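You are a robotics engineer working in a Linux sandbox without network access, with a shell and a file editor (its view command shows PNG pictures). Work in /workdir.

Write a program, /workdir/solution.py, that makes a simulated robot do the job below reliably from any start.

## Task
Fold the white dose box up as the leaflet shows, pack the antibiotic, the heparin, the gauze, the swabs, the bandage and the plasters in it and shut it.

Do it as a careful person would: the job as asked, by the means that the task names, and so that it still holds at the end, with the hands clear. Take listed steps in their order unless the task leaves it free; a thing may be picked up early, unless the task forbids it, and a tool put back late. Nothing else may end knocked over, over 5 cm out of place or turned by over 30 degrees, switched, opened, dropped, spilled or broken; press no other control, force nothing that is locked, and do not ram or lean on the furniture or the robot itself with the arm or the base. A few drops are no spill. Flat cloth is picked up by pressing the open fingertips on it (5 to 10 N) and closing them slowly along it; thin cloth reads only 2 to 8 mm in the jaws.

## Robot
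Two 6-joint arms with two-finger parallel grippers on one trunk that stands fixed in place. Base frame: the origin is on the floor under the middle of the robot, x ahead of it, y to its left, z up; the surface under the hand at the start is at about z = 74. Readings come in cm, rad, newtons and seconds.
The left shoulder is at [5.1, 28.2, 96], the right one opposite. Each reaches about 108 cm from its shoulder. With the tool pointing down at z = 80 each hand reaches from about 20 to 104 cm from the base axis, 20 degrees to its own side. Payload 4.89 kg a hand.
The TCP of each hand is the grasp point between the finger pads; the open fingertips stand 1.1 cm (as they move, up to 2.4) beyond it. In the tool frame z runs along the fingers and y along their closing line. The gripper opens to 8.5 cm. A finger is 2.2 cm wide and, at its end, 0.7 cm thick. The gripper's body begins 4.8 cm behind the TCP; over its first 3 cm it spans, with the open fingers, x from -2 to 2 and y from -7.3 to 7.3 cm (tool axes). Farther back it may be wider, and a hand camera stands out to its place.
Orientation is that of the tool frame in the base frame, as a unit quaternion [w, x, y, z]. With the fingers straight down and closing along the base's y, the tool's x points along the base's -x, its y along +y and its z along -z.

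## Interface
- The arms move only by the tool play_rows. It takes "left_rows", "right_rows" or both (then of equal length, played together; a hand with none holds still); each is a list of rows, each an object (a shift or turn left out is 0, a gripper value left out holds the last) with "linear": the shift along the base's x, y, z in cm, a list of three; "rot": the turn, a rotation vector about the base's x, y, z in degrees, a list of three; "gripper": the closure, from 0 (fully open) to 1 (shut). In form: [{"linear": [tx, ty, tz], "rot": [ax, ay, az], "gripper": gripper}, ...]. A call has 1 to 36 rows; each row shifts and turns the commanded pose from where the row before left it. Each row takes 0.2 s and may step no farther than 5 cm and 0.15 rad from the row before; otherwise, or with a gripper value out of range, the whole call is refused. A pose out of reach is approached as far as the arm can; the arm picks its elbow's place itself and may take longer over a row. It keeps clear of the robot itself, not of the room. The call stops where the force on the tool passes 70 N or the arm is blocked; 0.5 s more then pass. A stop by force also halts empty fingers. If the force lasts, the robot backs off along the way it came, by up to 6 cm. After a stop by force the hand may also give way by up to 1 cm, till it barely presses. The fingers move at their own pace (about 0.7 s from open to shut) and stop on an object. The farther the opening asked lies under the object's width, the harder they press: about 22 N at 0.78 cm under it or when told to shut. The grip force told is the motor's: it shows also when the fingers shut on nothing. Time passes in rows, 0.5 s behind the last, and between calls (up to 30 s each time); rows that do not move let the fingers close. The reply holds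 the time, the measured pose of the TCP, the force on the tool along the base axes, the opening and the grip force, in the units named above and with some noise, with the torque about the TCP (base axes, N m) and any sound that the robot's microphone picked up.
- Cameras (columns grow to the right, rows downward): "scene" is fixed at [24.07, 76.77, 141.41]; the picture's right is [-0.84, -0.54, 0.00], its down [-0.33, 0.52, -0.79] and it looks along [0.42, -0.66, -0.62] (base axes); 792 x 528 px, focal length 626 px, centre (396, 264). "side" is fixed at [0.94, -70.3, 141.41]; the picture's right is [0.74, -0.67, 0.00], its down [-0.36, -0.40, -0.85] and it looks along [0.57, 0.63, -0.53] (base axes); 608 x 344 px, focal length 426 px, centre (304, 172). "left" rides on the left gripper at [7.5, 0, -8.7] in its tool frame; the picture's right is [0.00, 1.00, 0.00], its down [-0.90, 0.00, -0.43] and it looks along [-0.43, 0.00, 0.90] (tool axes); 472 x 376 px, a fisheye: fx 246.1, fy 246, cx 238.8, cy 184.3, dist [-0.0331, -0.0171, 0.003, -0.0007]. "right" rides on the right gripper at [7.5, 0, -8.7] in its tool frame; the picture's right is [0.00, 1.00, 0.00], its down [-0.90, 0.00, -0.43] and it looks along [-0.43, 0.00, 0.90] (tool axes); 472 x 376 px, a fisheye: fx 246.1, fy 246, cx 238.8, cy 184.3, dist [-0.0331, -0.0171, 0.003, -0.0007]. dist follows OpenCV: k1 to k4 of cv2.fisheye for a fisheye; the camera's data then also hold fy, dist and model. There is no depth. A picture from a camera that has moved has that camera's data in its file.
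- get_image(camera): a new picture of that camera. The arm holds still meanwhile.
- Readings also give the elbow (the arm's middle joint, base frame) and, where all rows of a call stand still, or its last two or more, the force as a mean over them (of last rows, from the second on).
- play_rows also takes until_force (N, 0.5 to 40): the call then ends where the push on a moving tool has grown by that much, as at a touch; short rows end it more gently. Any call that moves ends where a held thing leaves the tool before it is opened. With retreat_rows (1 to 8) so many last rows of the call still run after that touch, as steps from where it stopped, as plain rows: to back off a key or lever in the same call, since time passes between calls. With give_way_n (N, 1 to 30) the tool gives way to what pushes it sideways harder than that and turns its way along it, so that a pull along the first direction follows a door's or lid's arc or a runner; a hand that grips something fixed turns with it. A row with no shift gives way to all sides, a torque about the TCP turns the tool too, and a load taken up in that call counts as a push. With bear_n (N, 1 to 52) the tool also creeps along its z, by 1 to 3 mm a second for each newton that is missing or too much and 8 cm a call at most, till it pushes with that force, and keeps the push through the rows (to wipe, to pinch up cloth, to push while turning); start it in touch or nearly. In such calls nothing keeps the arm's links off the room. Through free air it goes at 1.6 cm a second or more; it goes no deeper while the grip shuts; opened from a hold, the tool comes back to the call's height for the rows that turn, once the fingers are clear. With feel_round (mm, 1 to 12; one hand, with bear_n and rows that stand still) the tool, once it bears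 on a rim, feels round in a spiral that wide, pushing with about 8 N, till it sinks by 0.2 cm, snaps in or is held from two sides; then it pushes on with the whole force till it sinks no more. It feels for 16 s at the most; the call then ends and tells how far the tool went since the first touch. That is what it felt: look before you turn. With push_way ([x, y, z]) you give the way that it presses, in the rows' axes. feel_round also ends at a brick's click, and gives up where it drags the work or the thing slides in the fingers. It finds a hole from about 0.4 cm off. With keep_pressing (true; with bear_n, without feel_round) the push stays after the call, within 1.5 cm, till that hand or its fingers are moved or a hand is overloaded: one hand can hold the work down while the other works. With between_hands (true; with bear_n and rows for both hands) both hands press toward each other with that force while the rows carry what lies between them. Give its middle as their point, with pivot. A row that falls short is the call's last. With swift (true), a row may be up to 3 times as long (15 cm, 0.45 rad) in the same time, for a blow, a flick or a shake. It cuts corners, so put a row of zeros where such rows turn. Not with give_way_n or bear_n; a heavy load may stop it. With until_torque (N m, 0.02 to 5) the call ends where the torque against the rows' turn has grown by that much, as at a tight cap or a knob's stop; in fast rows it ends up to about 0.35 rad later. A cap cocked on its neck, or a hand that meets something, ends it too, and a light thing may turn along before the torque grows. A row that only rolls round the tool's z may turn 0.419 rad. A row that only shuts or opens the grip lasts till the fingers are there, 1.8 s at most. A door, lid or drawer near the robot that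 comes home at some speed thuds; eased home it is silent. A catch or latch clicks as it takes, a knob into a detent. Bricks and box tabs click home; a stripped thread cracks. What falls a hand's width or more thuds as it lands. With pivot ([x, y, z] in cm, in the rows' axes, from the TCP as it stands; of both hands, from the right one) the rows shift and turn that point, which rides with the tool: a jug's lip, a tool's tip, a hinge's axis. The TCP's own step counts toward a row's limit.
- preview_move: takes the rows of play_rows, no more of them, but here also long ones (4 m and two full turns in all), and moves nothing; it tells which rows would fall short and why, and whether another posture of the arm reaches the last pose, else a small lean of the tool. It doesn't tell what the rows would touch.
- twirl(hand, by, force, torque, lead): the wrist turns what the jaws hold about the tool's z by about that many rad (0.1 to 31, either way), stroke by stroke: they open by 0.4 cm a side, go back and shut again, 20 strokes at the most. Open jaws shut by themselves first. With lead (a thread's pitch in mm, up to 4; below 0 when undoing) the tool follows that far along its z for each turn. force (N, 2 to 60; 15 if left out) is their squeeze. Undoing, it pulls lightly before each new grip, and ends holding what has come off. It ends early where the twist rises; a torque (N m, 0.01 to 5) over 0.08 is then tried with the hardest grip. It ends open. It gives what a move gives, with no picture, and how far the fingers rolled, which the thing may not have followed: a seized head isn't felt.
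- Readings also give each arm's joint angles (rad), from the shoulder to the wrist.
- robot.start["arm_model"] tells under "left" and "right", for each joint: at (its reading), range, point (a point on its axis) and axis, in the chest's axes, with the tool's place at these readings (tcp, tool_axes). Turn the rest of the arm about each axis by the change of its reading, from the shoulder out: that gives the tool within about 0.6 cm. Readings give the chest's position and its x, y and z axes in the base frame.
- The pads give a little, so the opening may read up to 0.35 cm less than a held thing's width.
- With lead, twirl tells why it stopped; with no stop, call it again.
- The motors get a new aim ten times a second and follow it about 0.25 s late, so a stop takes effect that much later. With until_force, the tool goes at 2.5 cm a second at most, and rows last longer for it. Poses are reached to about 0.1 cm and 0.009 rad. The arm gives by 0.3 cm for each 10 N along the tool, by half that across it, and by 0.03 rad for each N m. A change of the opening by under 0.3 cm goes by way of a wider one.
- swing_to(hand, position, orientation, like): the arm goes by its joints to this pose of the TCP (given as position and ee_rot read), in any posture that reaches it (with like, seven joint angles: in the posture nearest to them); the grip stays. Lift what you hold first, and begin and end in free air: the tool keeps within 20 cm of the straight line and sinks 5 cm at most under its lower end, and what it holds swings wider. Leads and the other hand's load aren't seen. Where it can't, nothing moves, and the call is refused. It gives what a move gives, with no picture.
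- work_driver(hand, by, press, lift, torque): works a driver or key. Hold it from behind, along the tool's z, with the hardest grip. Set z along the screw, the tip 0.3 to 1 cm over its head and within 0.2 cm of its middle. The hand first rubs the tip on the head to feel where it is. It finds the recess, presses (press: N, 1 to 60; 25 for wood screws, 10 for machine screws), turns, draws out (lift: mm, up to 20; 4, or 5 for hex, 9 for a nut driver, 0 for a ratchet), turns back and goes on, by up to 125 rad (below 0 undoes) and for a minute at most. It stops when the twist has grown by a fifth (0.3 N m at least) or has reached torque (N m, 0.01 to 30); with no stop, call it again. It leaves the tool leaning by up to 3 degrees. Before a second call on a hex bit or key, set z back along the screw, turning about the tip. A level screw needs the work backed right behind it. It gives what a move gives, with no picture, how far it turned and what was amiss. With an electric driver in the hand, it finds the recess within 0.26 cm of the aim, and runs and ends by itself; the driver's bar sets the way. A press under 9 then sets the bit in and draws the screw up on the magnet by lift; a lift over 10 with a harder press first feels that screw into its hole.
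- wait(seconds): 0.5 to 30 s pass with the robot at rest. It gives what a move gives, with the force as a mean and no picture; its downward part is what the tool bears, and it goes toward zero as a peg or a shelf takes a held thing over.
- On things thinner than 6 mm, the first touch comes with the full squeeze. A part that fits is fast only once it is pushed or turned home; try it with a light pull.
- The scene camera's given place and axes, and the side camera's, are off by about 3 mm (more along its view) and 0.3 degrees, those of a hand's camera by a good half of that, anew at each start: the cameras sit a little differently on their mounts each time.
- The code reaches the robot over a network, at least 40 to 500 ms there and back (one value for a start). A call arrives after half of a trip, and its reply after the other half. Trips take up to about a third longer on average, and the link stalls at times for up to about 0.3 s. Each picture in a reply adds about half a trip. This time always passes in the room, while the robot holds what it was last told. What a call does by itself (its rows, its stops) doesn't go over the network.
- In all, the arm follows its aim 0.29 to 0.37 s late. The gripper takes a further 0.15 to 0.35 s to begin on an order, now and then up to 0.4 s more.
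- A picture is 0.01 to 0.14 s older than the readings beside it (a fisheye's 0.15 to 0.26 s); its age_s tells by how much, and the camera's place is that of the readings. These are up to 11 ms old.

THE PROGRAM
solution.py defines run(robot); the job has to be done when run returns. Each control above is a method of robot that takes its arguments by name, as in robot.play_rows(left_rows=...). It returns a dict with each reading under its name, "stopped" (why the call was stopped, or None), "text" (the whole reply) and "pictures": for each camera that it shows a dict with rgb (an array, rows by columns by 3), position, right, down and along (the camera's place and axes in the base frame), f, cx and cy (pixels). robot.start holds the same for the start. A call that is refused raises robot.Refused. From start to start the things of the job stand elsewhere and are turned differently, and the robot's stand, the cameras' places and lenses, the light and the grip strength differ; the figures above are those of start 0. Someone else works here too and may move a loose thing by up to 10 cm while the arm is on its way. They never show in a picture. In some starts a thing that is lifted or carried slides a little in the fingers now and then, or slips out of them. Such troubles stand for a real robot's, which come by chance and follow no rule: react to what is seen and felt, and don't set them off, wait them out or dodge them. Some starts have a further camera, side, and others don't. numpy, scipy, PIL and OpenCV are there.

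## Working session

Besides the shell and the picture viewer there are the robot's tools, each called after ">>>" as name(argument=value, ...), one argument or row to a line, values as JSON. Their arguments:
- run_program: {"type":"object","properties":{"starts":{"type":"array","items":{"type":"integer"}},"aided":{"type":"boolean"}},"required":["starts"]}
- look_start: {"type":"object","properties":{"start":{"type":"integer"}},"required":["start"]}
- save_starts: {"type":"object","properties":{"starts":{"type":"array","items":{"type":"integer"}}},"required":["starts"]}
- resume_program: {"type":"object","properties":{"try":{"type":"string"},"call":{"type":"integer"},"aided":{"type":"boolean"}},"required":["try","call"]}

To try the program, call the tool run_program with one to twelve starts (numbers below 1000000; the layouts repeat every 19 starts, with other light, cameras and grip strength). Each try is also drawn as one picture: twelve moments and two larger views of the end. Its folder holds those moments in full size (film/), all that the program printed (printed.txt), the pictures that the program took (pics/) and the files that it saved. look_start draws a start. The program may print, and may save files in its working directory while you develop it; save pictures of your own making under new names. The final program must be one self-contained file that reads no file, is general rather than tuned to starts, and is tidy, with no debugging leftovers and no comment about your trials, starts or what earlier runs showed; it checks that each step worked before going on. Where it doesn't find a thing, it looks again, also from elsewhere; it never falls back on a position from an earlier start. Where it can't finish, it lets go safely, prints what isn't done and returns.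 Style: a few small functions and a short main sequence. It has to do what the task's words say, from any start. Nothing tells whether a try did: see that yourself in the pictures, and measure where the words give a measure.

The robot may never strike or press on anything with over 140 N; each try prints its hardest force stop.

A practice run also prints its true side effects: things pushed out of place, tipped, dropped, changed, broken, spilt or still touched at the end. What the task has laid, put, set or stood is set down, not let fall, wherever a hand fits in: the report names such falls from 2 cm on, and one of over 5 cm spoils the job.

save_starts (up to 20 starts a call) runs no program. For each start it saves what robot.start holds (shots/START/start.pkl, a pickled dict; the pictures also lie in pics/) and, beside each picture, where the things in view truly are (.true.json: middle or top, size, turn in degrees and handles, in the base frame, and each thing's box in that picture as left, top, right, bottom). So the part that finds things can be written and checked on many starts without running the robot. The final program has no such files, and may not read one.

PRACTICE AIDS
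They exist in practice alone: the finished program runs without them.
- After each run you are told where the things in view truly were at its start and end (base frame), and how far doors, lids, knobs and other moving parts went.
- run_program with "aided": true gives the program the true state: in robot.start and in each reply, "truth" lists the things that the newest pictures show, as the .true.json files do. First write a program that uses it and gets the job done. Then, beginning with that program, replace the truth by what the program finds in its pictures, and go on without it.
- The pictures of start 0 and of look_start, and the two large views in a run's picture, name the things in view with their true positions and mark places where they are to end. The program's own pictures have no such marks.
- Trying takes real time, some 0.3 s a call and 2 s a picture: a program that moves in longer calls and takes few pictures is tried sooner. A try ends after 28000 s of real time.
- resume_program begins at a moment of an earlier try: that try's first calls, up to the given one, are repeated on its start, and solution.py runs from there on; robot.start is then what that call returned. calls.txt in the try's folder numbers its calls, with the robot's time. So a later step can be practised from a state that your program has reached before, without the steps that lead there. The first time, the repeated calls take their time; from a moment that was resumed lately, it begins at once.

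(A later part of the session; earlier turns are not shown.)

>>> run_program(
  starts=[9341,9361,9381,9401,9421,9441,9461,9481,9501,9521,9541,9561],
)

```text
start 9341: the program ran to its end; ended at 433 s after 173 calls; force stops 0; side effects: none; picture: runs/066_start9341/film.png
truly, at the start (base frame, cm): white dose box middle [77.0, 6.1, 74.1], turned 177.0 degrees; antibiotic middle [71.8, 40.3, 75.1], turned 114.0 degrees; white dose box inside top [77.0, 5.9, 74.3], turned 177.0 degrees; heparin middle [99.3, 32.0, 75.0], turned 180.0 degrees; gauze middle [88.4, 39.9, 75.0], turned 58.0 degrees; swabs middle [59.6, -37.7, 75.1], turned -25.0 degrees; bandage middle [70.2, -47.6, 75.2], turned 120.0 degrees; plasters middle [98.0, -35.4, 74.9], turned 117.0 degrees; white dose box right lid wing middle [62.8, -17.6, 74.1], turned to 0.0 degrees (shut 90.0, open 0.0); white dose box right back ear middle [62.5, -5.4, 74.1], turned to 0.0 degrees (shut 90.0, open 0.0); white dose box lid middle [75.6, -18.0, 74.1], turned to 0.0 degrees (shut 90.0, open 0.0); white dose box right front ear middle [63.9, 19.1, 74.1], turned to -0.0 degrees (shut 90.0, open 0.0); white dose box lid flap middle [74.9, -29.4, 74.1], turned to 0.0 degrees (shut 90.0, open 0.0); white dose box back wall middle [76.3, -6.2, 74.1], turned to -0.0 degrees (shut 90.0, open 0.0); white dose box inner wall middle [78.0, 24.3, 74.1], turned to -0.0 degrees (shut 90.0, open 0.0); white dose box right side middle [63.2, 6.9, 74.1], turned to 0.0 degrees (shut 90.0, open 0.0)
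truly, at the end (base frame, cm): white dose box middle [70.2, 9.1, 74.1], turned -179.0 degrees; antibiotic middle [71.8, 40.3, 75.1], turned 114.0 degrees; white dose box inside top [70.3, 8.9, 74.3], turned -179.0 degrees; heparin middle [99.3, 32.0, 75.0], turned 180.0 degrees; gauze middle [88.4, 39.9, 75.0], turned 58.0 degrees; swabs middle [59.6, -37.7, 75.1], turned -25.0 degrees; bandage middle [70.2, -47.6, 75.2], turned 120.0 degrees; plasters middle [98.0, -35.4, 74.9], turned 117.0 degrees; white dose box wall top middle [70.1, 22.0, 78.7], turned to 38.6 degrees (shut 90.0, open 0.0); white dose box inner wall middle [70.1, 19.4, 79.7], turned to 74.6 degrees (shut 90.0, open 0.0); white dose box front wall middle [70.1, 20.3, 76.3], turned to 52.1 degrees (shut 90.0, open 0.0); white dose box lid flap middle [70.6, -26.4, 74.2], turned to 0.1 degrees (shut 90.0, open 0.0); white dose box right front ear middle [61.6, 18.4, 77.2], turned to 87.5 degrees (shut 90.0, open 0.0); white dose box left front ear middle [78.7, 18.6, 77.1], turned to 88.1 degrees (shut 90.0, open 0.0); white dose box lid middle [70.5, -15.1, 74.1], turned to 0.0 degrees (shut 90.0, open 0.0); white dose box right lid wing middle [57.7, -15.6, 74.2], turned to 0.1 degrees (shut 90.0, open 0.0)
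truly, parts that move: white dose box right lid wing turns from 90 (shut) to 0 (open) degrees: 0 at the start, 0 to 0.1 on the way, 0.1 at the end; white dose box right back ear turns from 90 (shut) to 0 (open) degrees: 0 at the start, -12.4 to 0.5 on the way, -0.4 at the end; white dose box lid turns from 90 (shut) to 0 (open) degrees: 0 at the start, -0.4 to 0 on the way, 0 at the end; white dose box right front ear turns from 90 (shut) to 0 (open) degrees: -0 at the start, -12.4 to 161.7 on the way, 87.5 at the end; white dose box lid flap turns from 90 (shut) to 0 (open) degrees: 0 at the start, 0 to 0.2 on the way, 0.1 at the end; white dose box back wall turns from 90 (shut) to 0 (open) degrees: -0 at the start, -0 to 0.5 on the way, -0 at the end; white dose box inner wall turns from 90 (shut) to 0 (open) degrees: -0 at the start, -0 to 125.2 on the way, 74.6 at the end; white dose box right side turns from 90 (shut) to 0 (open) degrees: 0 at the start, 0 to 140.7 on the way, 82.7 at the end
Stopped: the tabs do not click into their slots. Not done: fold the front wall and roll it in; fold the back ears in; fold the back wall up; fold the wings and the flap in; pack the box; shut the lid.

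start 9361: the program ran to its end; ended at 975 s after 411 calls; force stops 0; side effects: none; picture: runs/066_start9361/film.png
truly, at the start (base frame, cm): white dose box middle [65.1, 6.3, 74.1], turned 153.0 degrees; antibiotic middle [64.2, 44.2, 75.1], turned -141.0 degrees; white dose box inside top [65.0, 6.2, 74.3], turned 153.0 degrees; heparin middle [58.0, 34.6, 75.0], turned 129.0 degrees; gauze middle [81.9, 44.2, 75.0], turned 4.0 degrees; swabs middle [65.3, -30.4, 75.1], turned -178.0 degrees; bandage middle [56.9, -36.0, 75.2], turned 104.0 degrees; plasters middle [78.9, -31.7, 74.9], turned 41.0 degrees; white dose box lid middle [54.0, -15.1, 74.1], turned to -0.0 degrees (shut 90.0, open 0.0); white dose box lid flap middle [48.8, -25.2, 74.1], turned to 0.0 degrees (shut 90.0, open 0.0); white dose box back wall middle [59.4, -4.6, 74.1], turned to -0.0 degrees (shut 90.0, open 0.0); white dose box left lid wing middle [65.2, -21.3, 74.1], turned to 0.0 degrees (shut 90.0, open 0.0); white dose box right lid wing middle [42.5, -9.5, 74.1], turned to 0.0 degrees (shut 90.0, open 0.0); white dose box right front ear middle [58.5, 23.6, 74.1], turned to -0.0 degrees (shut 90.0, open 0.0); white dose box left back ear middle [71.7, -10.9, 74.1], turned to 0.0 degrees (shut 90.0, open 0.0); white dose box right back ear middle [47.2, 1.8, 74.1], turned to 0.0 degrees (shut 90.0, open 0.0)
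truly, at the end (base frame, cm): white dose box middle [64.8, 11.5, 74.1], turned 179.0 degrees; antibiotic middle [65.7, 6.9, 75.4], turned -91.0 degrees; white dose box inside top [64.8, 11.3, 74.3], turned 179.0 degrees; heparin middle [66.1, 14.8, 75.3], turned 89.0 degrees; gauze middle [60.0, 14.9, 75.3], turned -1.0 degrees; swabs middle [71.3, 14.6, 75.4], turned 179.0 degrees; bandage middle [71.2, 7.7, 75.5], turned 179.0 degrees; plasters middle [59.5, 7.9, 75.2], turned -1.0 degrees; white dose box wall top middle [65.0, 20.9, 79.5], turned to 78.2 degrees (shut 90.0, open 0.0); white dose box front wall middle [65.0, 21.2, 76.8], turned to 89.6 degrees (shut 90.0, open 0.0); white dose box right front ear middle [56.7, 21.0, 76.8], turned to 89.6 degrees (shut 90.0, open 0.0); white dose box inner wall middle [65.0, 20.5, 77.0], turned to 100.9 degrees (shut 90.0, open 0.0); white dose box lid flap middle [64.9, 20.1, 76.6], turned to 88.2 degrees (shut 90.0, open 0.0); white dose box left front ear middle [73.2, 20.7, 76.8], turned to 89.6 degrees (shut 90.0, open 0.0); white dose box lid middle [64.8, 11.0, 79.1], turned to 92.1 degrees (shut 90.0, open 0.0); white dose box right lid wing middle [54.3, 11.5, 77.0], turned to 97.4 degrees (shut 90.0, open 0.0)
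truly, parts that move: white dose box lid turns from 90 (shut) to 0 (open) degrees: -0 at the start, -2.8 to 92.1 on the way, 92.1 at the end; white dose box lid flap turns from 90 (shut) to 0 (open) degrees: 0 at the start, 0 to 136.5 on the way, 88.2 at the end; white dose box back wall turns from 90 (shut) to 0 (open) degrees: -0 at the start, -0 to 90.4 on the way, 90 at the end; white dose box left lid wing turns from 90 (shut) to 0 (open) degrees: 0 at the start, 0 to 172 on the way, 99.3 at the end; white dose box right lid wing turns from 90 (shut) to 0 (open) degrees: 0 at the start, 0 to 169.3 on the way, 97.4 at the end; white dose box right front ear turns from 90 (shut) to 0 (open) degrees: -0 at the start, -8.6 to 161.9 on the way, 89.6 at the end; white dose box left back ear turns from 90 (shut) to 0 (open) degrees: 0 at the start, -23.8 to 162.8 on the way, 89.6 at the end; white dose box right back ear turns from 90 (shut) to 0 (open) degrees: 0 at the start, -8.5 to 161.9 on the way, 89.6 at the end
The box is folded, packed and shut.

start 9381: the program ran to its end; ended at 1068 s after 464 calls; force stops 0; side effects: none; picture: runs/066_start9381/film.png
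truly, at the start (base frame, cm): white dose box middle [61.2, -1.8, 74.1], turned 162.0 degrees; antibiotic middle [46.8, 24.6, 75.1], turned -131.0 degrees; white dose box inside top [61.2, -1.9, 74.3], turned 162.0 degrees; heparin middle [70.8, 27.6, 75.0], turned 68.0 degrees; gauze middle [49.4, 33.4, 75.0], turned -179.0 degrees; swabs middle [55.2, -56.1, 75.1], turned -176.0 degrees; bandage middle [53.3, -47.4, 75.2], turned 99.0 degrees; plasters middle [71.0, -46.5, 74.9], turned 155.0 degrees; white dose box lid flap middle [50.3, -35.5, 74.1], turned to 0.0 degrees (shut 90.0, open 0.0); white dose box inner wall middle [66.9, 15.6, 74.1], turned to -0.0 degrees (shut 90.0, open 0.0); white dose box wall top middle [66.0, 12.8, 74.1], turned to -0.0 degrees (shut 90.0, open 0.0); white dose box lid middle [53.8, -24.7, 74.1], turned to 0.0 degrees (shut 90.0, open 0.0); white dose box front wall middle [65.0, 9.9, 74.1], turned to -0.0 degrees (shut 90.0, open 0.0); white dose box right front ear middle [51.9, 14.1, 74.1], turned to -0.0 degrees (shut 90.0, open 0.0); white dose box right lid wing middle [41.5, -21.1, 74.1], turned to 0.0 degrees (shut 90.0, open 0.0); white dose box left lid wing middle [65.8, -29.0, 74.1], turned to 0.0 degrees (shut 90.0, open 0.0)
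truly, at the end (base frame, cm): white dose box middle [58.9, 1.1, 74.1], turned 176.0 degrees; antibiotic middle [59.5, -3.8, 75.4], turned -93.0 degrees; white dose box inside top [58.9, 0.9, 74.3], turned 176.0 degrees; heparin middle [60.4, 4.3, 75.3], turned 86.0 degrees; gauze middle [53.8, 4.9, 75.3], turned 176.0 degrees; swabs middle [65.6, 4.0, 75.4], turned 177.0 degrees; bandage middle [65.0, -2.9, 75.5], turned 176.0 degrees; plasters middle [53.1, -2.2, 75.2], turned 176.0 degrees; white dose box wall top middle [59.5, 10.4, 79.5], turned to 78.6 degrees (shut 90.0, open 0.0); white dose box front wall middle [59.5, 10.8, 76.8], turned to 89.6 degrees (shut 90.0, open 0.0); white dose box right front ear middle [51.3, 11.0, 76.8], turned to 89.6 degrees (shut 90.0, open 0.0); white dose box inner wall middle [59.5, 10.1, 77.0], turned to 100.5 degrees (shut 90.0, open 0.0); white dose box lid flap middle [59.5, 9.7, 76.6], turned to 88.1 degrees (shut 90.0, open 0.0); white dose box left front ear middle [67.7, 9.9, 76.8], turned to 89.6 degrees (shut 90.0, open 0.0); white dose box lid middle [58.9, 0.6, 79.1], turned to 92.2 degrees (shut 90.0, open 0.0); white dose box right lid wing middle [48.5, 1.6, 77.0], turned to 96.7 degrees (shut 90.0, open 0.0)
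truly, parts that move: white dose box lid flap turns from 90 (shut) to 0 (open) degrees: 0 at the start, 0 to 136.9 on the way, 88.1 at the end; white dose box inner wall turns from 90 (shut) to 0 (open) degrees: -0 at the start, -0 to 123.5 on the way, 100.5 at the end; white dose box wall top turns from 90 (shut) to 0 (open) degrees: -0 at the start, -0 to 81.1 on the way, 78.6 at the end; white dose box lid turns from 90 (shut) to 0 (open) degrees: 0 at the start, -2.8 to 92.2 on the way, 92.2 at the end; white dose box front wall turns from 90 (shut) to 0 (open) degrees: -0 at the start, -0.1 to 90.6 on the way, 89.6 at the end; white dose box right front ear turns from 90 (shut) to 0 (open) degrees: -0 at the start, -12.6 to 162.5 on the way, 89.6 at the end; white dose box right lid wing turns from 90 (shut) to 0 (open) degrees: 0 at the start, 0 to 168.1 on the way, 96.7 at the end; white dose box left lid wing turns from 90 (shut) to 0 (open) degrees: 0 at the start, 0 to 172 on the way, 99.3 at the end
The box is folded, packed and shut.

start 9401: the program ran to its end; ended at 816 s after 344 calls; force stops 0; side effects: none; picture: runs/066_start9401/film.png
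truly, at the start (base frame, cm): white dose box middle [70.1, 15.9, 74.1], turned -176.0 degrees; antibiotic middle [62.2, 43.2, 75.1], turned -130.0 degrees; white dose box inside top [70.1, 15.8, 74.3], turned -176.0 degrees; heparin middle [47.9, 51.2, 75.0], turned -72.0 degrees; gauze middle [76.4, 48.6, 75.0], turned 15.0 degrees; swabs middle [47.9, -29.2, 75.1], turned -61.0 degrees; bandage middle [61.1, -43.3, 75.2], turned 94.0 degrees; plasters middle [85.6, -40.3, 74.9], turned 121.0 degrees; white dose box right front ear middle [55.5, 27.3, 74.1], turned to -0.0 degrees (shut 90.0, open 0.0); white dose box wall top middle [69.1, 31.2, 74.1], turned to -0.0 degrees (shut 90.0, open 0.0); white dose box inner wall middle [68.9, 34.1, 74.1], turned to -0.0 degrees (shut 90.0, open 0.0); white dose box front wall middle [69.3, 28.2, 74.1], turned to -0.0 degrees (shut 90.0, open 0.0); white dose box right side middle [56.3, 15.0, 74.1], turned to 0.0 degrees (shut 90.0, open 0.0); white dose box right lid wing middle [58.9, -9.3, 74.1], turned to 0.0 degrees (shut 90.0, open 0.0); white dose box lid flap middle [72.4, -19.5, 74.1], turned to 0.0 degrees (shut 90.0, open 0.0); white dose box left front ear middle [83.1, 29.1, 74.1], turned to -0.0 degrees (shut 90.0, open 0.0)
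truly, at the end (base frame, cm): white dose box middle [68.1, 11.6, 74.1], turned -179.0 degrees; antibiotic middle [69.1, 6.8, 75.4], turned -90.0 degrees; white dose box inside top [68.1, 11.5, 74.3], turned -179.0 degrees; heparin middle [69.3, 15.1, 75.3], turned -89.0 degrees; gauze middle [62.8, 15.0, 75.3], turned 1.0 degrees; swabs middle [74.6, 15.0, 75.4], turned 1.0 degrees; bandage middle [74.7, 8.2, 75.5], turned -179.0 degrees; plasters middle [62.6, 7.9, 75.2], turned -179.0 degrees; white dose box wall top middle [67.9, 21.0, 79.5], turned to 77.6 degrees (shut 90.0, open 0.0); white dose box front wall middle [67.9, 21.3, 76.8], turned to 89.6 degrees (shut 90.0, open 0.0); white dose box right front ear middle [59.7, 20.9, 76.8], turned to 89.6 degrees (shut 90.0, open 0.0); white dose box lid flap middle [67.9, 20.2, 77.5], turned to 88.0 degrees (shut 90.0, open 0.0); white dose box inner wall middle [67.9, 20.6, 77.0], turned to 101.5 degrees (shut 90.0, open 0.0); white dose box left front ear middle [76.2, 21.1, 76.8], turned to 89.6 degrees (shut 90.0, open 0.0); white dose box lid middle [68.1, 10.9, 79.6], turned to 91.7 degrees (shut 90.0, open 0.0); white dose box right lid wing middle [57.5, 11.2, 77.5], turned to 95.3 degrees (shut 90.0, open 0.0)
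truly, parts that move: white dose box right front ear turns from 90 (shut) to 0 (open) degrees: -0 at the start, -12.3 to 161.6 on the way, 89.6 at the end; white dose box wall top turns from 90 (shut) to 0 (open) degrees: -0 at the start, -0 to 80.2 on the way, 77.6 at the end; white dose box inner wall turns from 90 (shut) to 0 (open) degrees: -0 at the start, -0 to 123.6 on the way, 101.5 at the end; white dose box front wall turns from 90 (shut) to 0 (open) degrees: -0 at the start, -0.1 to 90.6 on the way, 89.6 at the end; white dose box right side turns from 90 (shut) to 0 (open) degrees: 0 at the start, 0 to 140.6 on the way, 89.8 at the end; white dose box right lid wing turns from 90 (shut) to 0 (open) degrees: 0 at the start, 0 to 165.8 on the way, 95.3 at the end; white dose box lid flap turns from 90 (shut) to 0 (open) degrees: 0 at the start, 0 to 138.1 on the way, 88 at the end; white dose box left front ear turns from 90 (shut) to 0 (open) degrees: -0 at the start, -20.9 to 161.7 on the way, 89.6 at the end
The box is folded, packed and shut.

start 9421: the program ran to its end; ended at 877 s after 381 calls; force stops 0; side effects: none; picture: runs/066_start9421/film.png
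truly, at the start (base frame, cm): white dose box middle [72.7, 5.6, 74.1], turned -176.0 degrees; antibiotic middle [52.3, 17.0, 75.1], turned 84.0 degrees; white dose box inside top [72.7, 5.5, 74.3], turned -176.0 degrees; heparin middle [66.3, 35.7, 75.0], turned -27.0 degrees; gauze middle [87.0, 37.4, 75.0], turned -80.0 degrees; swabs middle [76.4, -41.2, 75.1], turned -72.0 degrees; bandage middle [62.8, -41.4, 75.2], turned 161.0 degrees; plasters middle [58.0, -57.0, 74.9], turned -107.0 degrees; white dose box right front ear middle [58.2, 17.0, 74.1], turned to -0.0 degrees (shut 90.0, open 0.0); white dose box inner wall middle [71.6, 23.8, 74.1], turned to -0.0 degrees (shut 90.0, open 0.0); white dose box wall top middle [71.8, 20.9, 74.1], turned to -0.0 degrees (shut 90.0, open 0.0); white dose box front wall middle [72.0, 17.9, 74.1], turned to -0.0 degrees (shut 90.0, open 0.0); white dose box right lid wing middle [61.5, -19.6, 74.1], turned to 0.0 degrees (shut 90.0, open 0.0); white dose box right side middle [58.9, 4.8, 74.1], turned to 0.0 degrees (shut 90.0, open 0.0); white dose box right back ear middle [59.7, -7.4, 74.1], turned to 0.0 degrees (shut 90.0, open 0.0); white dose box lid flap middle [74.9, -29.8, 74.1], turned to 0.0 degrees (shut 90.0, open 0.0)
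truly, at the end (base frame, cm): white dose box middle [71.7, 7.0, 74.1], turned -178.0 degrees; antibiotic middle [72.7, 2.1, 75.4], turned 92.0 degrees; white dose box inside top [71.7, 6.8, 74.3], turned -178.0 degrees; heparin middle [73.0, 10.4, 75.3], turned -88.0 degrees; gauze middle [66.3, 10.0, 75.3], turned 2.0 degrees; swabs middle [78.0, 10.5, 75.4], turned 2.0 degrees; bandage middle [78.3, 3.4, 75.5], turned -178.0 degrees; plasters middle [66.3, 3.2, 75.2], turned -178.0 degrees; white dose box wall top middle [71.3, 16.3, 79.5], turned to 81.9 degrees (shut 90.0, open 0.0); white dose box front wall middle [71.3, 16.6, 76.8], turned to 89.5 degrees (shut 90.0, open 0.0); white dose box right front ear middle [63.1, 16.0, 76.8], turned to 89.6 degrees (shut 90.0, open 0.0); white dose box lid flap middle [71.3, 15.5, 77.5], turned to 88.0 degrees (shut 90.0, open 0.0); white dose box inner wall middle [71.3, 15.9, 76.9], turned to 97.3 degrees (shut 90.0, open 0.0); white dose box left front ear middle [79.5, 16.6, 76.8], turned to 89.6 degrees (shut 90.0, open 0.0); white dose box lid middle [71.7, 6.2, 79.6], turned to 91.6 degrees (shut 90.0, open 0.0); white dose box right lid wing middle [61.2, 6.2, 77.5], turned to 95.9 degrees (shut 90.0, open 0.0)
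truly, parts that move: white dose box right front ear turns from 90 (shut) to 0 (open) degrees: -0 at the start, -13.9 to 161.5 on the way, 89.6 at the end; white dose box inner wall turns from 90 (shut) to 0 (open) degrees: -0 at the start, -0 to 123.5 on the way, 97.3 at the end; white dose box wall top turns from 90 (shut) to 0 (open) degrees: -0 at the start, -0 to 84.4 on the way, 81.9 at the end; white dose box front wall turns from 90 (shut) to 0 (open) degrees: -0 at the start, -0.1 to 90.6 on the way, 89.5 at the end; white dose box right lid wing turns from 90 (shut) to 0 (open) degrees: 0 at the start, 0 to 166.9 on the way, 95.9 at the end; white dose box right side turns from 90 (shut) to 0 (open) degrees: 0 at the start, 0 to 141.4 on the way, 89.6 at the end; white dose box right back ear turns from 90 (shut) to 0 (open) degrees: 0 at the start, -13.9 to 161.5 on the way, 89.5 at the end; white dose box lid flap turns from 90 (shut) to 0 (open) degrees: 0 at the start, 0 to 135.8 on the way, 88 at the end
The box is folded, packed and shut.

start 9441: the program ran to its end; ended at 955 s after 393 calls; force stops 0; side effects: none; picture: runs/066_start9441/film.png
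truly, at the start (base frame, cm): white dose box middle [61.7, 4.3, 74.1], turned -168.0 degrees; antibiotic middle [68.9, 39.2, 75.1], turned 50.0 degrees; white dose box inside top [61.7, 4.1, 74.3], turned -168.0 degrees; heparin middle [54.0, 42.0, 75.0], turned 55.0 degrees; gauze middle [88.9, 25.8, 75.0], turned 171.0 degrees; swabs middle [58.2, -40.8, 75.1], turned 161.0 degrees; bandage middle [49.6, -39.5, 75.2], turned 149.0 degrees; plasters middle [81.9, -50.6, 74.9], turned -66.0 degrees; white dose box lid flap middle [68.8, -30.5, 74.1], turned to 0.0 degrees (shut 90.0, open 0.0); white dose box inner wall middle [58.0, 22.2, 74.1], turned to -0.0 degrees (shut 90.0, open 0.0); white dose box wall top middle [58.6, 19.3, 74.1], turned to -0.0 degrees (shut 90.0, open 0.0); white dose box front wall middle [59.2, 16.4, 74.1], turned to -0.0 degrees (shut 90.0, open 0.0); white dose box right front ear middle [45.7, 13.5, 74.1], turned to -0.0 degrees (shut 90.0, open 0.0); white dose box lid middle [66.5, -19.4, 74.1], turned to 0.0 degrees (shut 90.0, open 0.0); white dose box right lid wing middle [54.0, -22.3, 74.1], turned to 0.0 degrees (shut 90.0, open 0.0); white dose box left lid wing middle [79.1, -17.2, 74.1], turned to 0.0 degrees (shut 90.0, open 0.0)
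truly, at the end (base frame, cm): white dose box middle [62.6, 6.8, 74.1], turned -178.0 degrees; antibiotic middle [63.7, 1.9, 75.4], turned 93.0 degrees; white dose box inside top [62.6, 6.6, 74.3], turned -178.0 degrees; heparin middle [63.8, 10.2, 75.3], turned 92.0 degrees; gauze middle [57.3, 9.9, 75.3], turned -178.0 degrees; swabs middle [68.8, 10.6, 75.4], turned -178.0 degrees; bandage middle [69.1, 3.5, 75.5], turned -178.0 degrees; plasters middle [57.4, 2.8, 75.2], turned 2.0 degrees; white dose box wall top middle [62.2, 16.1, 79.5], turned to 77.8 degrees (shut 90.0, open 0.0); white dose box front wall middle [62.2, 16.5, 76.8], turned to 89.6 degrees (shut 90.0, open 0.0); white dose box right front ear middle [54.0, 15.8, 76.8], turned to 89.6 degrees (shut 90.0, open 0.0); white dose box lid flap middle [62.3, 15.3, 77.5], turned to 88.0 degrees (shut 90.0, open 0.0); white dose box inner wall middle [62.2, 15.8, 77.0], turned to 101.2 degrees (shut 90.0, open 0.0); white dose box left front ear middle [70.5, 16.5, 76.8], turned to 89.6 degrees (shut 90.0, open 0.0); white dose box lid middle [62.7, 6.1, 79.6], turned to 91.7 degrees (shut 90.0, open 0.0); white dose box right lid wing middle [52.2, 6.0, 77.5], turned to 97.0 degrees (shut 90.0, open 0.0)
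truly, parts that move: white dose box lid flap turns from 90 (shut) to 0 (open) degrees: 0 at the start, 0 to 136.8 on the way, 88 at the end; white dose box inner wall turns from 90 (shut) to 0 (open) degrees: -0 at the start, -0 to 124 on the way, 101.2 at the end; white dose box wall top turns from 90 (shut) to 0 (open) degrees: -0 at the start, -0.1 to 80.6 on the way, 77.8 at the end; white dose box front wall turns from 90 (shut) to 0 (open) degrees: -0 at the start, -0 to 90.6 on the way, 89.6 at the end; white dose box right front ear turns from 90 (shut) to 0 (open) degrees: -0 at the start, -13.6 to 160.8 on the way, 89.6 at the end; white dose box lid turns from 90 (shut) to 0 (open) degrees: 0 at the start, -2.8 to 92.1 on the way, 91.7 at the end; white dose box right lid wing turns from 90 (shut) to 0 (open) degrees: 0 at the start, 0 to 168.4 on the way, 97 at the end; white dose box left lid wing turns from 90 (shut) to 0 (open) degrees: 0 at the start, 0 to 172 on the way, 99.2 at the end
The box is folded, packed and shut.

start 9461: the program ran to its end; ended at 946 s after 407 calls; force stops 0; side effects: none; picture: runs/066_start9461/film.png
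truly, at the start (base frame, cm): white dose box middle [78.0, -2.9, 74.1], turned -169.0 degrees; antibiotic middle [62.8, 34.4, 75.1], turned 70.0 degrees; white dose box inside top [78.0, -3.1, 74.3], turned -169.0 degrees; heparin middle [67.1, 43.6, 75.0], turned 8.0 degrees; gauze middle [77.1, 32.0, 75.0], turned -15.0 degrees; swabs middle [68.6, -53.9, 75.1], turned 172.0 degrees; bandage middle [83.7, -49.5, 75.2], turned 88.0 degrees; plasters middle [63.0, -41.3, 74.9], turned -43.0 degrees; white dose box right front ear middle [62.1, 6.4, 74.1], turned to -0.0 degrees (shut 90.0, open 0.0); white dose box inner wall middle [74.4, 15.0, 74.1], turned to -0.0 degrees (shut 90.0, open 0.0); white dose box wall top middle [75.0, 12.1, 74.1], turned to -0.0 degrees (shut 90.0, open 0.0); white dose box front wall middle [75.6, 9.2, 74.1], turned to -0.0 degrees (shut 90.0, open 0.0); white dose box right side middle [64.4, -5.6, 74.1], turned to 0.0 degrees (shut 90.0, open 0.0); white dose box right lid wing middle [70.2, -29.4, 74.1], turned to 0.0 degrees (shut 90.0, open 0.0); white dose box left front ear middle [89.1, 11.8, 74.1], turned to -0.0 degrees (shut 90.0, open 0.0); white dose box right back ear middle [66.8, -17.6, 74.1], turned to 0.0 degrees (shut 90.0, open 0.0)
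truly, at the end (base frame, cm): white dose box middle [71.0, 4.6, 74.1], turned -178.0 degrees; antibiotic middle [71.9, -0.1, 75.4], turned 92.0 degrees; white dose box inside top [71.0, 4.5, 74.3], turned -178.0 degrees; heparin middle [72.2, 8.1, 75.3], turned 91.0 degrees; gauze middle [65.6, 7.7, 75.3], turned 2.0 degrees; swabs middle [77.5, 8.0, 75.4], turned -178.0 degrees; bandage middle [77.5, 1.2, 75.5], turned 2.0 degrees; plasters middle [65.6, 0.8, 75.2], turned 2.0 degrees; white dose box wall top middle [70.7, 14.0, 79.5], turned to 79.3 degrees (shut 90.0, open 0.0); white dose box front wall middle [70.7, 14.3, 76.8], turned to 89.6 degrees (shut 90.0, open 0.0); white dose box right front ear middle [62.5, 13.7, 76.8], turned to 89.6 degrees (shut 90.0, open 0.0); white dose box inner wall middle [70.7, 13.6, 77.0], turned to 99.8 degrees (shut 90.0, open 0.0); white dose box lid flap middle [70.7, 13.2, 76.6], turned to 85.8 degrees (shut 90.0, open 0.0); white dose box left front ear middle [78.9, 14.2, 76.8], turned to 89.6 degrees (shut 90.0, open 0.0); white dose box lid middle [71.0, 3.9, 79.1], turned to 94.1 degrees (shut 90.0, open 0.0); white dose box right side middle [59.9, 4.3, 76.8], turned to 89.6 degrees (shut 90.0, open 0.0)
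truly, parts that move: white dose box right front ear turns from 90 (shut) to 0 (open) degrees: -0 at the start, -11.2 to 161.5 on the way, 89.6 at the end; white dose box inner wall turns from 90 (shut) to 0 (open) degrees: -0 at the start, -0 to 123 on the way, 99.8 at the end; white dose box wall top turns from 90 (shut) to 0 (open) degrees: -0 at the start, -0 to 82.3 on the way, 79.3 at the end; white dose box front wall turns from 90 (shut) to 0 (open) degrees: -0 at the start, -0.1 to 90.8 on the way, 89.6 at the end; white dose box right side turns from 90 (shut) to 0 (open) degrees: 0 at the start, 0 to 140.1 on the way, 89.6 at the end; white dose box right lid wing turns from 90 (shut) to 0 (open) degrees: 0 at the start, 0 to 168.5 on the way, 96.7 at the end; white dose box left front ear turns from 90 (shut) to 0 (open) degrees: -0 at the start, -19.6 to 161.9 on the way, 89.6 at the end; white dose box right back ear turns from 90 (shut) to 0 (open) degrees: 0 at the start, -11.2 to 161.2 on the way, 89.5 at the end
The box is folded, packed and shut.

start 9481: the program ran to its end; ended at 1017 s after 435 calls; force stops 0; side effects: none; picture: runs/066_start9481/film.png
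truly, at the start (base frame, cm): white dose box middle [63.8, 9.6, 74.1], turned 163.0 degrees; antibiotic middle [55.8, 41.5, 75.1], turned 90.0 degrees; white dose box inside top [63.8, 9.4, 74.3], turned 163.0 degrees; heparin middle [88.8, 38.4, 75.0], turned -105.0 degrees; gauze middle [65.1, 38.9, 75.0], turned -122.0 degrees; swabs middle [77.2, -33.1, 75.1], turned 83.0 degrees; bandage middle [56.0, -33.6, 75.2], turned -12.0 degrees; plasters middle [64.1, -50.2, 74.9], turned -92.0 degrees; white dose box left lid wing middle [68.7, -17.6, 74.1], turned to 0.0 degrees (shut 90.0, open 0.0); white dose box lid middle [56.6, -13.5, 74.1], turned to 0.0 degrees (shut 90.0, open 0.0); white dose box lid flap middle [53.2, -24.3, 74.1], turned to 0.0 degrees (shut 90.0, open 0.0); white dose box left back ear middle [73.3, -6.3, 74.1], turned to 0.0 degrees (shut 90.0, open 0.0); white dose box right front ear middle [54.3, 25.4, 74.1], turned to -0.0 degrees (shut 90.0, open 0.0); white dose box right side middle [50.7, 13.7, 74.1], turned to 0.0 degrees (shut 90.0, open 0.0); white dose box back wall middle [60.1, -2.2, 74.1], turned to -0.0 degrees (shut 90.0, open 0.0); white dose box front wall middle [67.5, 21.3, 74.1], turned to -0.0 degrees (shut 90.0, open 0.0)
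truly, at the end (base frame, cm): white dose box middle [63.9, 9.5, 74.1], turned 179.0 degrees; antibiotic middle [64.9, 4.7, 75.4], turned 88.0 degrees; white dose box inside top [63.9, 9.4, 74.3], turned 179.0 degrees; heparin middle [65.6, 13.1, 75.3], turned -92.0 degrees; gauze middle [58.9, 13.1, 75.3], turned 178.0 degrees; swabs middle [70.6, 12.8, 75.4], turned -2.0 degrees; bandage middle [70.3, 5.8, 75.5], turned -2.0 degrees; plasters middle [57.9, 5.9, 75.2], turned 178.0 degrees; white dose box wall top middle [64.2, 18.9, 79.5], turned to 77.4 degrees (shut 90.0, open 0.0); white dose box front wall middle [64.2, 19.2, 76.8], turned to 89.6 degrees (shut 90.0, open 0.0); white dose box right front ear middle [56.0, 19.1, 76.8], turned to 89.6 degrees (shut 90.0, open 0.0); white dose box inner wall middle [64.1, 18.5, 77.0], turned to 101.7 degrees (shut 90.0, open 0.0); white dose box lid flap middle [64.1, 18.1, 76.6], turned to 85.7 degrees (shut 90.0, open 0.0); white dose box left front ear middle [72.4, 18.7, 76.8], turned to 89.6 degrees (shut 90.0, open 0.0); white dose box lid middle [63.9, 8.8, 79.1], turned to 94.2 degrees (shut 90.0, open 0.0); white dose box right side middle [52.8, 9.8, 76.8], turned to 90.8 degrees (shut 90.0, open 0.0)
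truly, parts that move: white dose box left lid wing turns from 90 (shut) to 0 (open) degrees: 0 at the start, 0 to 172 on the way, 99.2 at the end; white dose box lid turns from 90 (shut) to 0 (open) degrees: 0 at the start, -2.8 to 94.2 on the way, 94.2 at the end; white dose box lid flap turns from 90 (shut) to 0 (open) degrees: 0 at the start, 0 to 137.4 on the way, 85.7 at the end; white dose box left back ear turns from 90 (shut) to 0 (open) degrees: 0 at the start, -16.5 to 161.9 on the way, 89.5 at the end; white dose box right front ear turns from 90 (shut) to 0 (open) degrees: -0 at the start, -13.8 to 162.6 on the way, 89.6 at the end; white dose box right side turns from 90 (shut) to 0 (open) degrees: 0 at the start, 0 to 141.3 on the way, 90.8 at the end; white dose box back wall turns from 90 (shut) to 0 (open) degrees: -0 at the start, -0 to 88.5 on the way, 87.8 at the end; white dose box front wall turns from 90 (shut) to 0 (open) degrees: -0 at the start, -0.1 to 90.6 on the way, 89.6 at the end
The box is folded, packed and shut.

start 9501: the program ran to its end; ended at 867 s after 374 calls; force stops 0; side effects: none; picture: runs/066_start9501/film.png
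truly, at the start (base frame, cm): white dose box middle [55.3, 5.8, 74.1], turned -180.0 degrees; antibiotic middle [45.9, 40.7, 75.1], turned -30.0 degrees; white dose box inside top [55.3, 5.6, 74.3], turned -180.0 degrees; heparin middle [62.2, 35.3, 75.0], turned -82.0 degrees; gauze middle [83.0, 32.9, 75.0], turned 117.0 degrees; swabs middle [86.0, -28.3, 75.1], turned -157.0 degrees; bandage middle [55.9, -40.1, 75.2], turned -171.0 degrees; plasters middle [77.2, -42.1, 74.9], turned 83.0 degrees; white dose box left front ear middle [69.1, 18.1, 74.1], turned to -0.0 degrees (shut 90.0, open 0.0); white dose box lid middle [55.5, -18.3, 74.1], turned to 0.0 degrees (shut 90.0, open 0.0); white dose box inner wall middle [55.2, 24.0, 74.1], turned to -0.0 degrees (shut 90.0, open 0.0); white dose box back wall middle [55.4, -6.5, 74.1], turned to -0.0 degrees (shut 90.0, open 0.0); white dose box wall top middle [55.3, 21.1, 74.1], turned to -0.0 degrees (shut 90.0, open 0.0); white dose box right lid wing middle [42.7, -18.8, 74.1], turned to 0.0 degrees (shut 90.0, open 0.0); white dose box front wall middle [55.3, 18.1, 74.1], turned to -0.0 degrees (shut 90.0, open 0.0); white dose box lid flap middle [55.5, -29.7, 74.1], turned to 0.0 degrees (shut 90.0, open 0.0)
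truly, at the end (base frame, cm): white dose box middle [55.1, 7.1, 74.1], turned -180.0 degrees; antibiotic middle [56.0, 2.3, 75.4], turned -90.0 degrees; white dose box inside top [55.1, 7.0, 74.3], turned -180.0 degrees; heparin middle [56.5, 10.5, 75.3], turned -90.0 degrees; gauze middle [50.0, 10.5, 75.3], turned 180.0 degrees; swabs middle [61.6, 10.6, 75.4], turned -180.0 degrees; bandage middle [61.6, 3.5, 75.5], turned -179.0 degrees; plasters middle [49.8, 3.5, 75.2], turned 0.0 degrees; white dose box wall top middle [55.1, 16.5, 79.5], turned to 79.4 degrees (shut 90.0, open 0.0); white dose box front wall middle [55.1, 16.8, 76.8], turned to 89.6 degrees (shut 90.0, open 0.0); white dose box right front ear middle [46.9, 16.5, 76.8], turned to 89.6 degrees (shut 90.0, open 0.0); white dose box lid flap middle [55.1, 15.7, 77.6], turned to 88.2 degrees (shut 90.0, open 0.0); white dose box inner wall middle [55.1, 16.1, 77.0], turned to 99.7 degrees (shut 90.0, open 0.0); white dose box left front ear middle [63.3, 16.5, 76.8], turned to 89.6 degrees (shut 90.0, open 0.0); white dose box lid middle [55.1, 6.4, 79.6], turned to 91.4 degrees (shut 90.0, open 0.0); white dose box right lid wing middle [44.6, 6.8, 77.5], turned to 95.8 degrees (shut 90.0, open 0.0)
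truly, parts that move: white dose box left front ear turns from 90 (shut) to 0 (open) degrees: -0 at the start, -20.7 to 160.5 on the way, 89.6 at the end; white dose box lid turns from 90 (shut) to 0 (open) degrees: 0 at the start, -2.8 to 91.8 on the way, 91.4 at the end; white dose box inner wall turns from 90 (shut) to 0 (open) degrees: -0 at the start, -0 to 123.5 on the way, 99.7 at the end; white dose box back wall turns from 90 (shut) to 0 (open) degrees: -0 at the start, -0 to 90.4 on the way, 87.6 at the end; white dose box wall top turns from 90 (shut) to 0 (open) degrees: -0 at the start, -0 to 81.7 on the way, 79.4 at the end; white dose box right lid wing turns from 90 (shut) to 0 (open) degrees: 0 at the start, 0 to 167 on the way, 95.8 at the end; white dose box front wall turns from 90 (shut) to 0 (open) degrees: -0 at the start, -0.1 to 90.6 on the way, 89.6 at the end; white dose box lid flap turns from 90 (shut) to 0 (open) degrees: 0 at the start, 0 to 135.6 on the way, 88.2 at the end
The box is folded, packed and shut.

start 9521: the program ran to its end; ended at 945 s after 424 calls; force stops 0; side effects: none; picture: runs/066_start9521/film.png
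truly, at the start (base frame, cm): white dose box middle [70.5, 3.4, 74.1], turned 161.0 degrees; antibiotic middle [64.9, 32.0, 75.1], turned -71.0 degrees; white dose box inside top [70.4, 3.2, 74.3], turned 161.0 degrees; heparin middle [79.2, 34.7, 75.0], turned 10.0 degrees; gauze middle [83.3, 26.5, 75.0], turned 154.0 degrees; swabs middle [71.4, -39.5, 75.1], turned -175.0 degrees; bandage middle [71.1, -56.7, 75.2], turned -53.0 degrees; plasters middle [90.5, -37.1, 74.9], turned 123.0 degrees; white dose box inner wall middle [76.6, 20.6, 74.1], turned to -0.0 degrees (shut 90.0, open 0.0); white dose box wall top middle [75.6, 17.8, 74.1], turned to -0.0 degrees (shut 90.0, open 0.0); white dose box right front ear middle [61.6, 19.5, 74.1], turned to -0.0 degrees (shut 90.0, open 0.0); white dose box front wall middle [74.6, 15.0, 74.1], turned to -0.0 degrees (shut 90.0, open 0.0); white dose box right side middle [57.5, 8.0, 74.1], turned to 0.0 degrees (shut 90.0, open 0.0); white dose box right lid wing middle [50.3, -15.5, 74.1], turned to 0.0 degrees (shut 90.0, open 0.0); white dose box lid flap middle [58.7, -30.1, 74.1], turned to 0.0 degrees (shut 90.0, open 0.0); white dose box left front ear middle [87.6, 10.3, 74.1], turned to -0.0 degrees (shut 90.0, open 0.0)
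truly, at the end (base frame, cm): white dose box middle [69.4, 1.5, 74.1], turned 179.0 degrees; antibiotic middle [70.0, -3.5, 75.4], turned -92.0 degrees; white dose box inside top [69.4, 1.3, 74.3], turned 179.0 degrees; heparin middle [70.7, 5.0, 75.3], turned 89.0 degrees; gauze middle [64.5, 4.7, 75.3], turned 179.0 degrees; swabs middle [75.8, 4.8, 75.4], turned 178.0 degrees; bandage middle [75.5, -2.6, 75.5], turned -1.0 degrees; plasters middle [63.7, -2.4, 75.2], turned 179.0 degrees; white dose box wall top middle [69.6, 10.8, 79.5], turned to 79.2 degrees (shut 90.0, open 0.0); white dose box front wall middle [69.6, 11.2, 76.8], turned to 89.6 degrees (shut 90.0, open 0.0); white dose box right front ear middle [61.4, 11.0, 76.8], turned to 89.6 degrees (shut 90.0, open 0.0); white dose box lid flap middle [69.6, 10.0, 77.4], turned to 87.9 degrees (shut 90.0, open 0.0); white dose box inner wall middle [69.6, 10.5, 77.0], turned to 99.9 degrees (shut 90.0, open 0.0); white dose box left front ear middle [77.9, 10.6, 76.8], turned to 89.6 degrees (shut 90.0, open 0.0); white dose box lid middle [69.4, 0.8, 79.5], turned to 91.8 degrees (shut 90.0, open 0.0); white dose box right lid wing middle [58.9, 1.4, 77.5], turned to 96.1 degrees (shut 90.0, open 0.0)
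truly, parts that move: white dose box inner wall turns from 90 (shut) to 0 (open) degrees: -0 at the start, -0 to 123.4 on the way, 99.9 at the end; white dose box wall top turns from 90 (shut) to 0 (open) degrees: -0 at the start, -0 to 81.8 on the way, 79.2 at the end; white dose box right front ear turns from 90 (shut) to 0 (open) degrees: -0 at the start, -12.4 to 162.3 on the way, 89.6 at the end; white dose box front wall turns from 90 (shut) to 0 (open) degrees: -0 at the start, -0.1 to 90.6 on the way, 89.6 at the end; white dose box right side turns from 90 (shut) to 0 (open) degrees: 0 at the start, 0 to 140.6 on the way, 89.5 at the end; white dose box right lid wing turns from 90 (shut) to 0 (open) degrees: 0 at the start, 0 to 167.4 on the way, 96.1 at the end; white dose box lid flap turns from 90 (shut) to 0 (open) degrees: 0 at the start, 0 to 134.9 on the way, 87.9 at the end; white dose box left front ear turns from 90 (shut) to 0 (open) degrees: -0 at the start, -24.2 to 161.3 on the way, 89.6 at the end
The box is folded, packed and shut.

start 9541: the program ran to its end; ended at 841 s after 374 calls; force stops 0; side effects: none; picture: runs/066_start9541/film.png
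truly, at the start (base frame, cm): white dose box middle [73.6, 0.3, 74.1], turned -161.0 degrees; antibiotic middle [62.8, 35.4, 75.1], turned -42.0 degrees; white dose box inside top [73.6, 0.1, 74.3], turned -161.0 degrees; heparin middle [68.1, 45.9, 75.0], turned 53.0 degrees; gauze middle [98.7, 27.5, 75.0], turned -80.0 degrees; swabs middle [62.3, -50.0, 75.1], turned 105.0 degrees; bandage middle [70.8, -40.7, 75.2], turned -4.0 degrees; plasters middle [81.0, -45.0, 74.9], turned 108.0 degrees; white dose box inner wall middle [67.7, 17.5, 74.1], turned to -0.0 degrees (shut 90.0, open 0.0); white dose box right lid wing middle [69.4, -27.0, 74.1], turned to 0.0 degrees (shut 90.0, open 0.0); white dose box wall top middle [68.6, 14.8, 74.1], turned to -0.0 degrees (shut 90.0, open 0.0); white dose box front wall middle [69.6, 11.9, 74.1], turned to -0.0 degrees (shut 90.0, open 0.0); white dose box lid flap middle [85.0, -33.3, 74.1], turned to 0.0 degrees (shut 90.0, open 0.0); white dose box right front ear middle [56.6, 7.4, 74.1], turned to -0.0 degrees (shut 90.0, open 0.0); white dose box lid middle [81.3, -22.6, 74.1], turned to 0.0 degrees (shut 90.0, open 0.0); white dose box right back ear middle [64.5, -15.8, 74.1], turned to 0.0 degrees (shut 90.0, open 0.0)
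truly, at the end (base frame, cm): white dose box middle [70.3, 5.0, 74.1], turned -177.0 degrees; antibiotic middle [71.3, 0.3, 75.4], turned -87.0 degrees; white dose box inside top [70.3, 4.8, 74.3], turned -177.0 degrees; heparin middle [71.4, 8.4, 75.3], turned 93.0 degrees; gauze middle [65.0, 8.2, 75.3], turned 3.0 degrees; swabs middle [76.7, 8.6, 75.4], turned -177.0 degrees; bandage middle [76.9, 1.5, 75.5], turned 3.0 degrees; plasters middle [65.0, 0.8, 75.2], turned -177.0 degrees; white dose box wall top middle [69.8, 14.3, 79.5], turned to 78.0 degrees (shut 90.0, open 0.0); white dose box front wall middle [69.8, 14.6, 76.8], turned to 89.6 degrees (shut 90.0, open 0.0); white dose box right front ear middle [61.6, 13.9, 76.8], turned to 89.6 degrees (shut 90.0, open 0.0); white dose box inner wall middle [69.9, 13.9, 77.0], turned to 101.0 degrees (shut 90.0, open 0.0); white dose box lid flap middle [69.9, 13.6, 76.6], turned to 88.0 degrees (shut 90.0, open 0.0); white dose box left front ear middle [78.1, 14.7, 76.8], turned to 89.6 degrees (shut 90.0, open 0.0); white dose box lid middle [70.3, 4.5, 79.1], turned to 92.2 degrees (shut 90.0, open 0.0); white dose box right lid wing middle [59.9, 4.2, 77.0], turned to 96.1 degrees (shut 90.0, open 0.0)
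truly, parts that move: white dose box inner wall turns from 90 (shut) to 0 (open) degrees: -0 at the start, -0 to 123.4 on the way, 101 at the end; white dose box right lid wing turns from 90 (shut) to 0 (open) degrees: 0 at the start, 0 to 167.4 on the way, 96.1 at the end; white dose box wall top turns from 90 (shut) to 0 (open) degrees: -0 at the start, -0 to 80.7 on the way, 78 at the end; white dose box front wall turns from 90 (shut) to 0 (open) degrees: -0 at the start, -0 to 90.6 on the way, 89.6 at the end; white dose box lid flap turns from 90 (shut) to 0 (open) degrees: 0 at the start, 0 to 139 on the way, 88 at the end; white dose box right front ear turns from 90 (shut) to 0 (open) degrees: -0 at the start, -8.9 to 161.3 on the way, 89.6 at the end; white dose box lid turns from 90 (shut) to 0 (open) degrees: 0 at the start, -2.8 to 92.2 on the way, 92.2 at the end; white dose box right back ear turns from 90 (shut) to 0 (open) degrees: 0 at the start, -8.9 to 161.7 on the way, 89.6 at the end
The box is folded, packed and shut.

start 9561: the program ran to its end; ended at 954 s after 398 calls; force stops 0; side effects: none; picture: runs/066_start9561/film.png
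truly, at the start (base frame, cm): white dose box middle [70.7, 14.8, 74.1], turned 171.0 degrees; antibiotic middle [94.3, 38.4, 75.1], turned 157.0 degrees; white dose box inside top [70.7, 14.6, 74.3], turned 171.0 degrees; heparin middle [57.8, 39.6, 75.0], turned 60.0 degrees; gauze middle [79.2, 48.3, 75.0], turned -103.0 degrees; swabs middle [66.9, -32.9, 75.1], turned -126.0 degrees; bandage middle [52.5, -35.7, 75.2], turned -101.0 degrees; plasters middle [78.6, -41.7, 74.9], turned 116.0 degrees; white dose box right side middle [57.1, 17.0, 74.1], turned to 0.0 degrees (shut 90.0, open 0.0); white dose box right front ear middle [59.1, 29.1, 74.1], turned to -0.0 degrees (shut 90.0, open 0.0); white dose box right lid wing middle [54.1, -7.3, 74.1], turned to 0.0 degrees (shut 90.0, open 0.0); white dose box lid middle [66.8, -9.0, 74.1], turned to 0.0 degrees (shut 90.0, open 0.0); white dose box lid flap middle [65.0, -20.2, 74.1], turned to 0.0 degrees (shut 90.0, open 0.0); white dose box right back ear middle [55.1, 4.9, 74.1], turned to 0.0 degrees (shut 90.0, open 0.0); white dose box front wall middle [72.8, 26.9, 74.1], turned to -0.0 degrees (shut 90.0, open 0.0); white dose box wall top middle [73.2, 29.9, 74.1], turned to -0.0 degrees (shut 90.0, open 0.0)
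truly, at the end (base frame, cm): white dose box middle [71.1, 7.2, 74.1], turned 179.0 degrees; antibiotic middle [71.8, 2.2, 75.4], turned 89.0 degrees; white dose box inside top [71.1, 7.0, 74.3], turned 179.0 degrees; heparin middle [72.5, 10.5, 75.3], turned 89.0 degrees; gauze middle [66.1, 10.3, 75.3], turned 180.0 degrees; swabs middle [77.5, 10.3, 75.4], turned 179.0 degrees; bandage middle [77.2, 3.3, 75.5], turned 179.0 degrees; plasters middle [65.4, 3.6, 75.2], turned 179.0 degrees; white dose box wall top middle [71.3, 16.5, 79.5], turned to 78.3 degrees (shut 90.0, open 0.0); white dose box front wall middle [71.3, 16.9, 76.8], turned to 89.6 degrees (shut 90.0, open 0.0); white dose box right front ear middle [63.1, 16.7, 76.8], turned to 89.6 degrees (shut 90.0, open 0.0); white dose box inner wall middle [71.3, 16.2, 77.0], turned to 100.8 degrees (shut 90.0, open 0.0); white dose box lid flap middle [71.3, 15.7, 77.0], turned to 86.8 degrees (shut 90.0, open 0.0); white dose box left front ear middle [79.5, 16.4, 76.8], turned to 89.6 degrees (shut 90.0, open 0.0); white dose box lid middle [71.1, 6.5, 79.3], turned to 93.0 degrees (shut 90.0, open 0.0); white dose box right lid wing middle [60.6, 7.0, 77.2], turned to 96.0 degrees (shut 90.0, open 0.0)
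truly, parts that move: white dose box right side turns from 90 (shut) to 0 (open) degrees: 0 at the start, 0 to 140.3 on the way, 90.2 at the end; white dose box right front ear turns from 90 (shut) to 0 (open) degrees: -0 at the start, -11.6 to 164.4 on the way, 89.6 at the end; white dose box right lid wing turns from 90 (shut) to 0 (open) degrees: 0 at the start, 0 to 166.7 on the way, 96 at the end; white dose box lid turns from 90 (shut) to 0 (open) degrees: 0 at the start, -2.8 to 93 on the way, 93 at the end; white dose box lid flap turns from 90 (shut) to 0 (open) degrees: 0 at the start, 0 to 138.3 on the way, 86.8 at the end; white dose box right back ear turns from 90 (shut) to 0 (open) degrees: 0 at the start, -11.6 to 161.8 on the way, 89.5 at the end; white dose box front wall turns from 90 (shut) to 0 (open) degrees: -0 at the start, -0.1 to 90.6 on the way, 89.6 at the end; white dose box wall top turns from 90 (shut) to 0 (open) degrees: -0 at the start, -0 to 81.7 on the way, 78.3 at the end
The box is folded, packed and shut.
```

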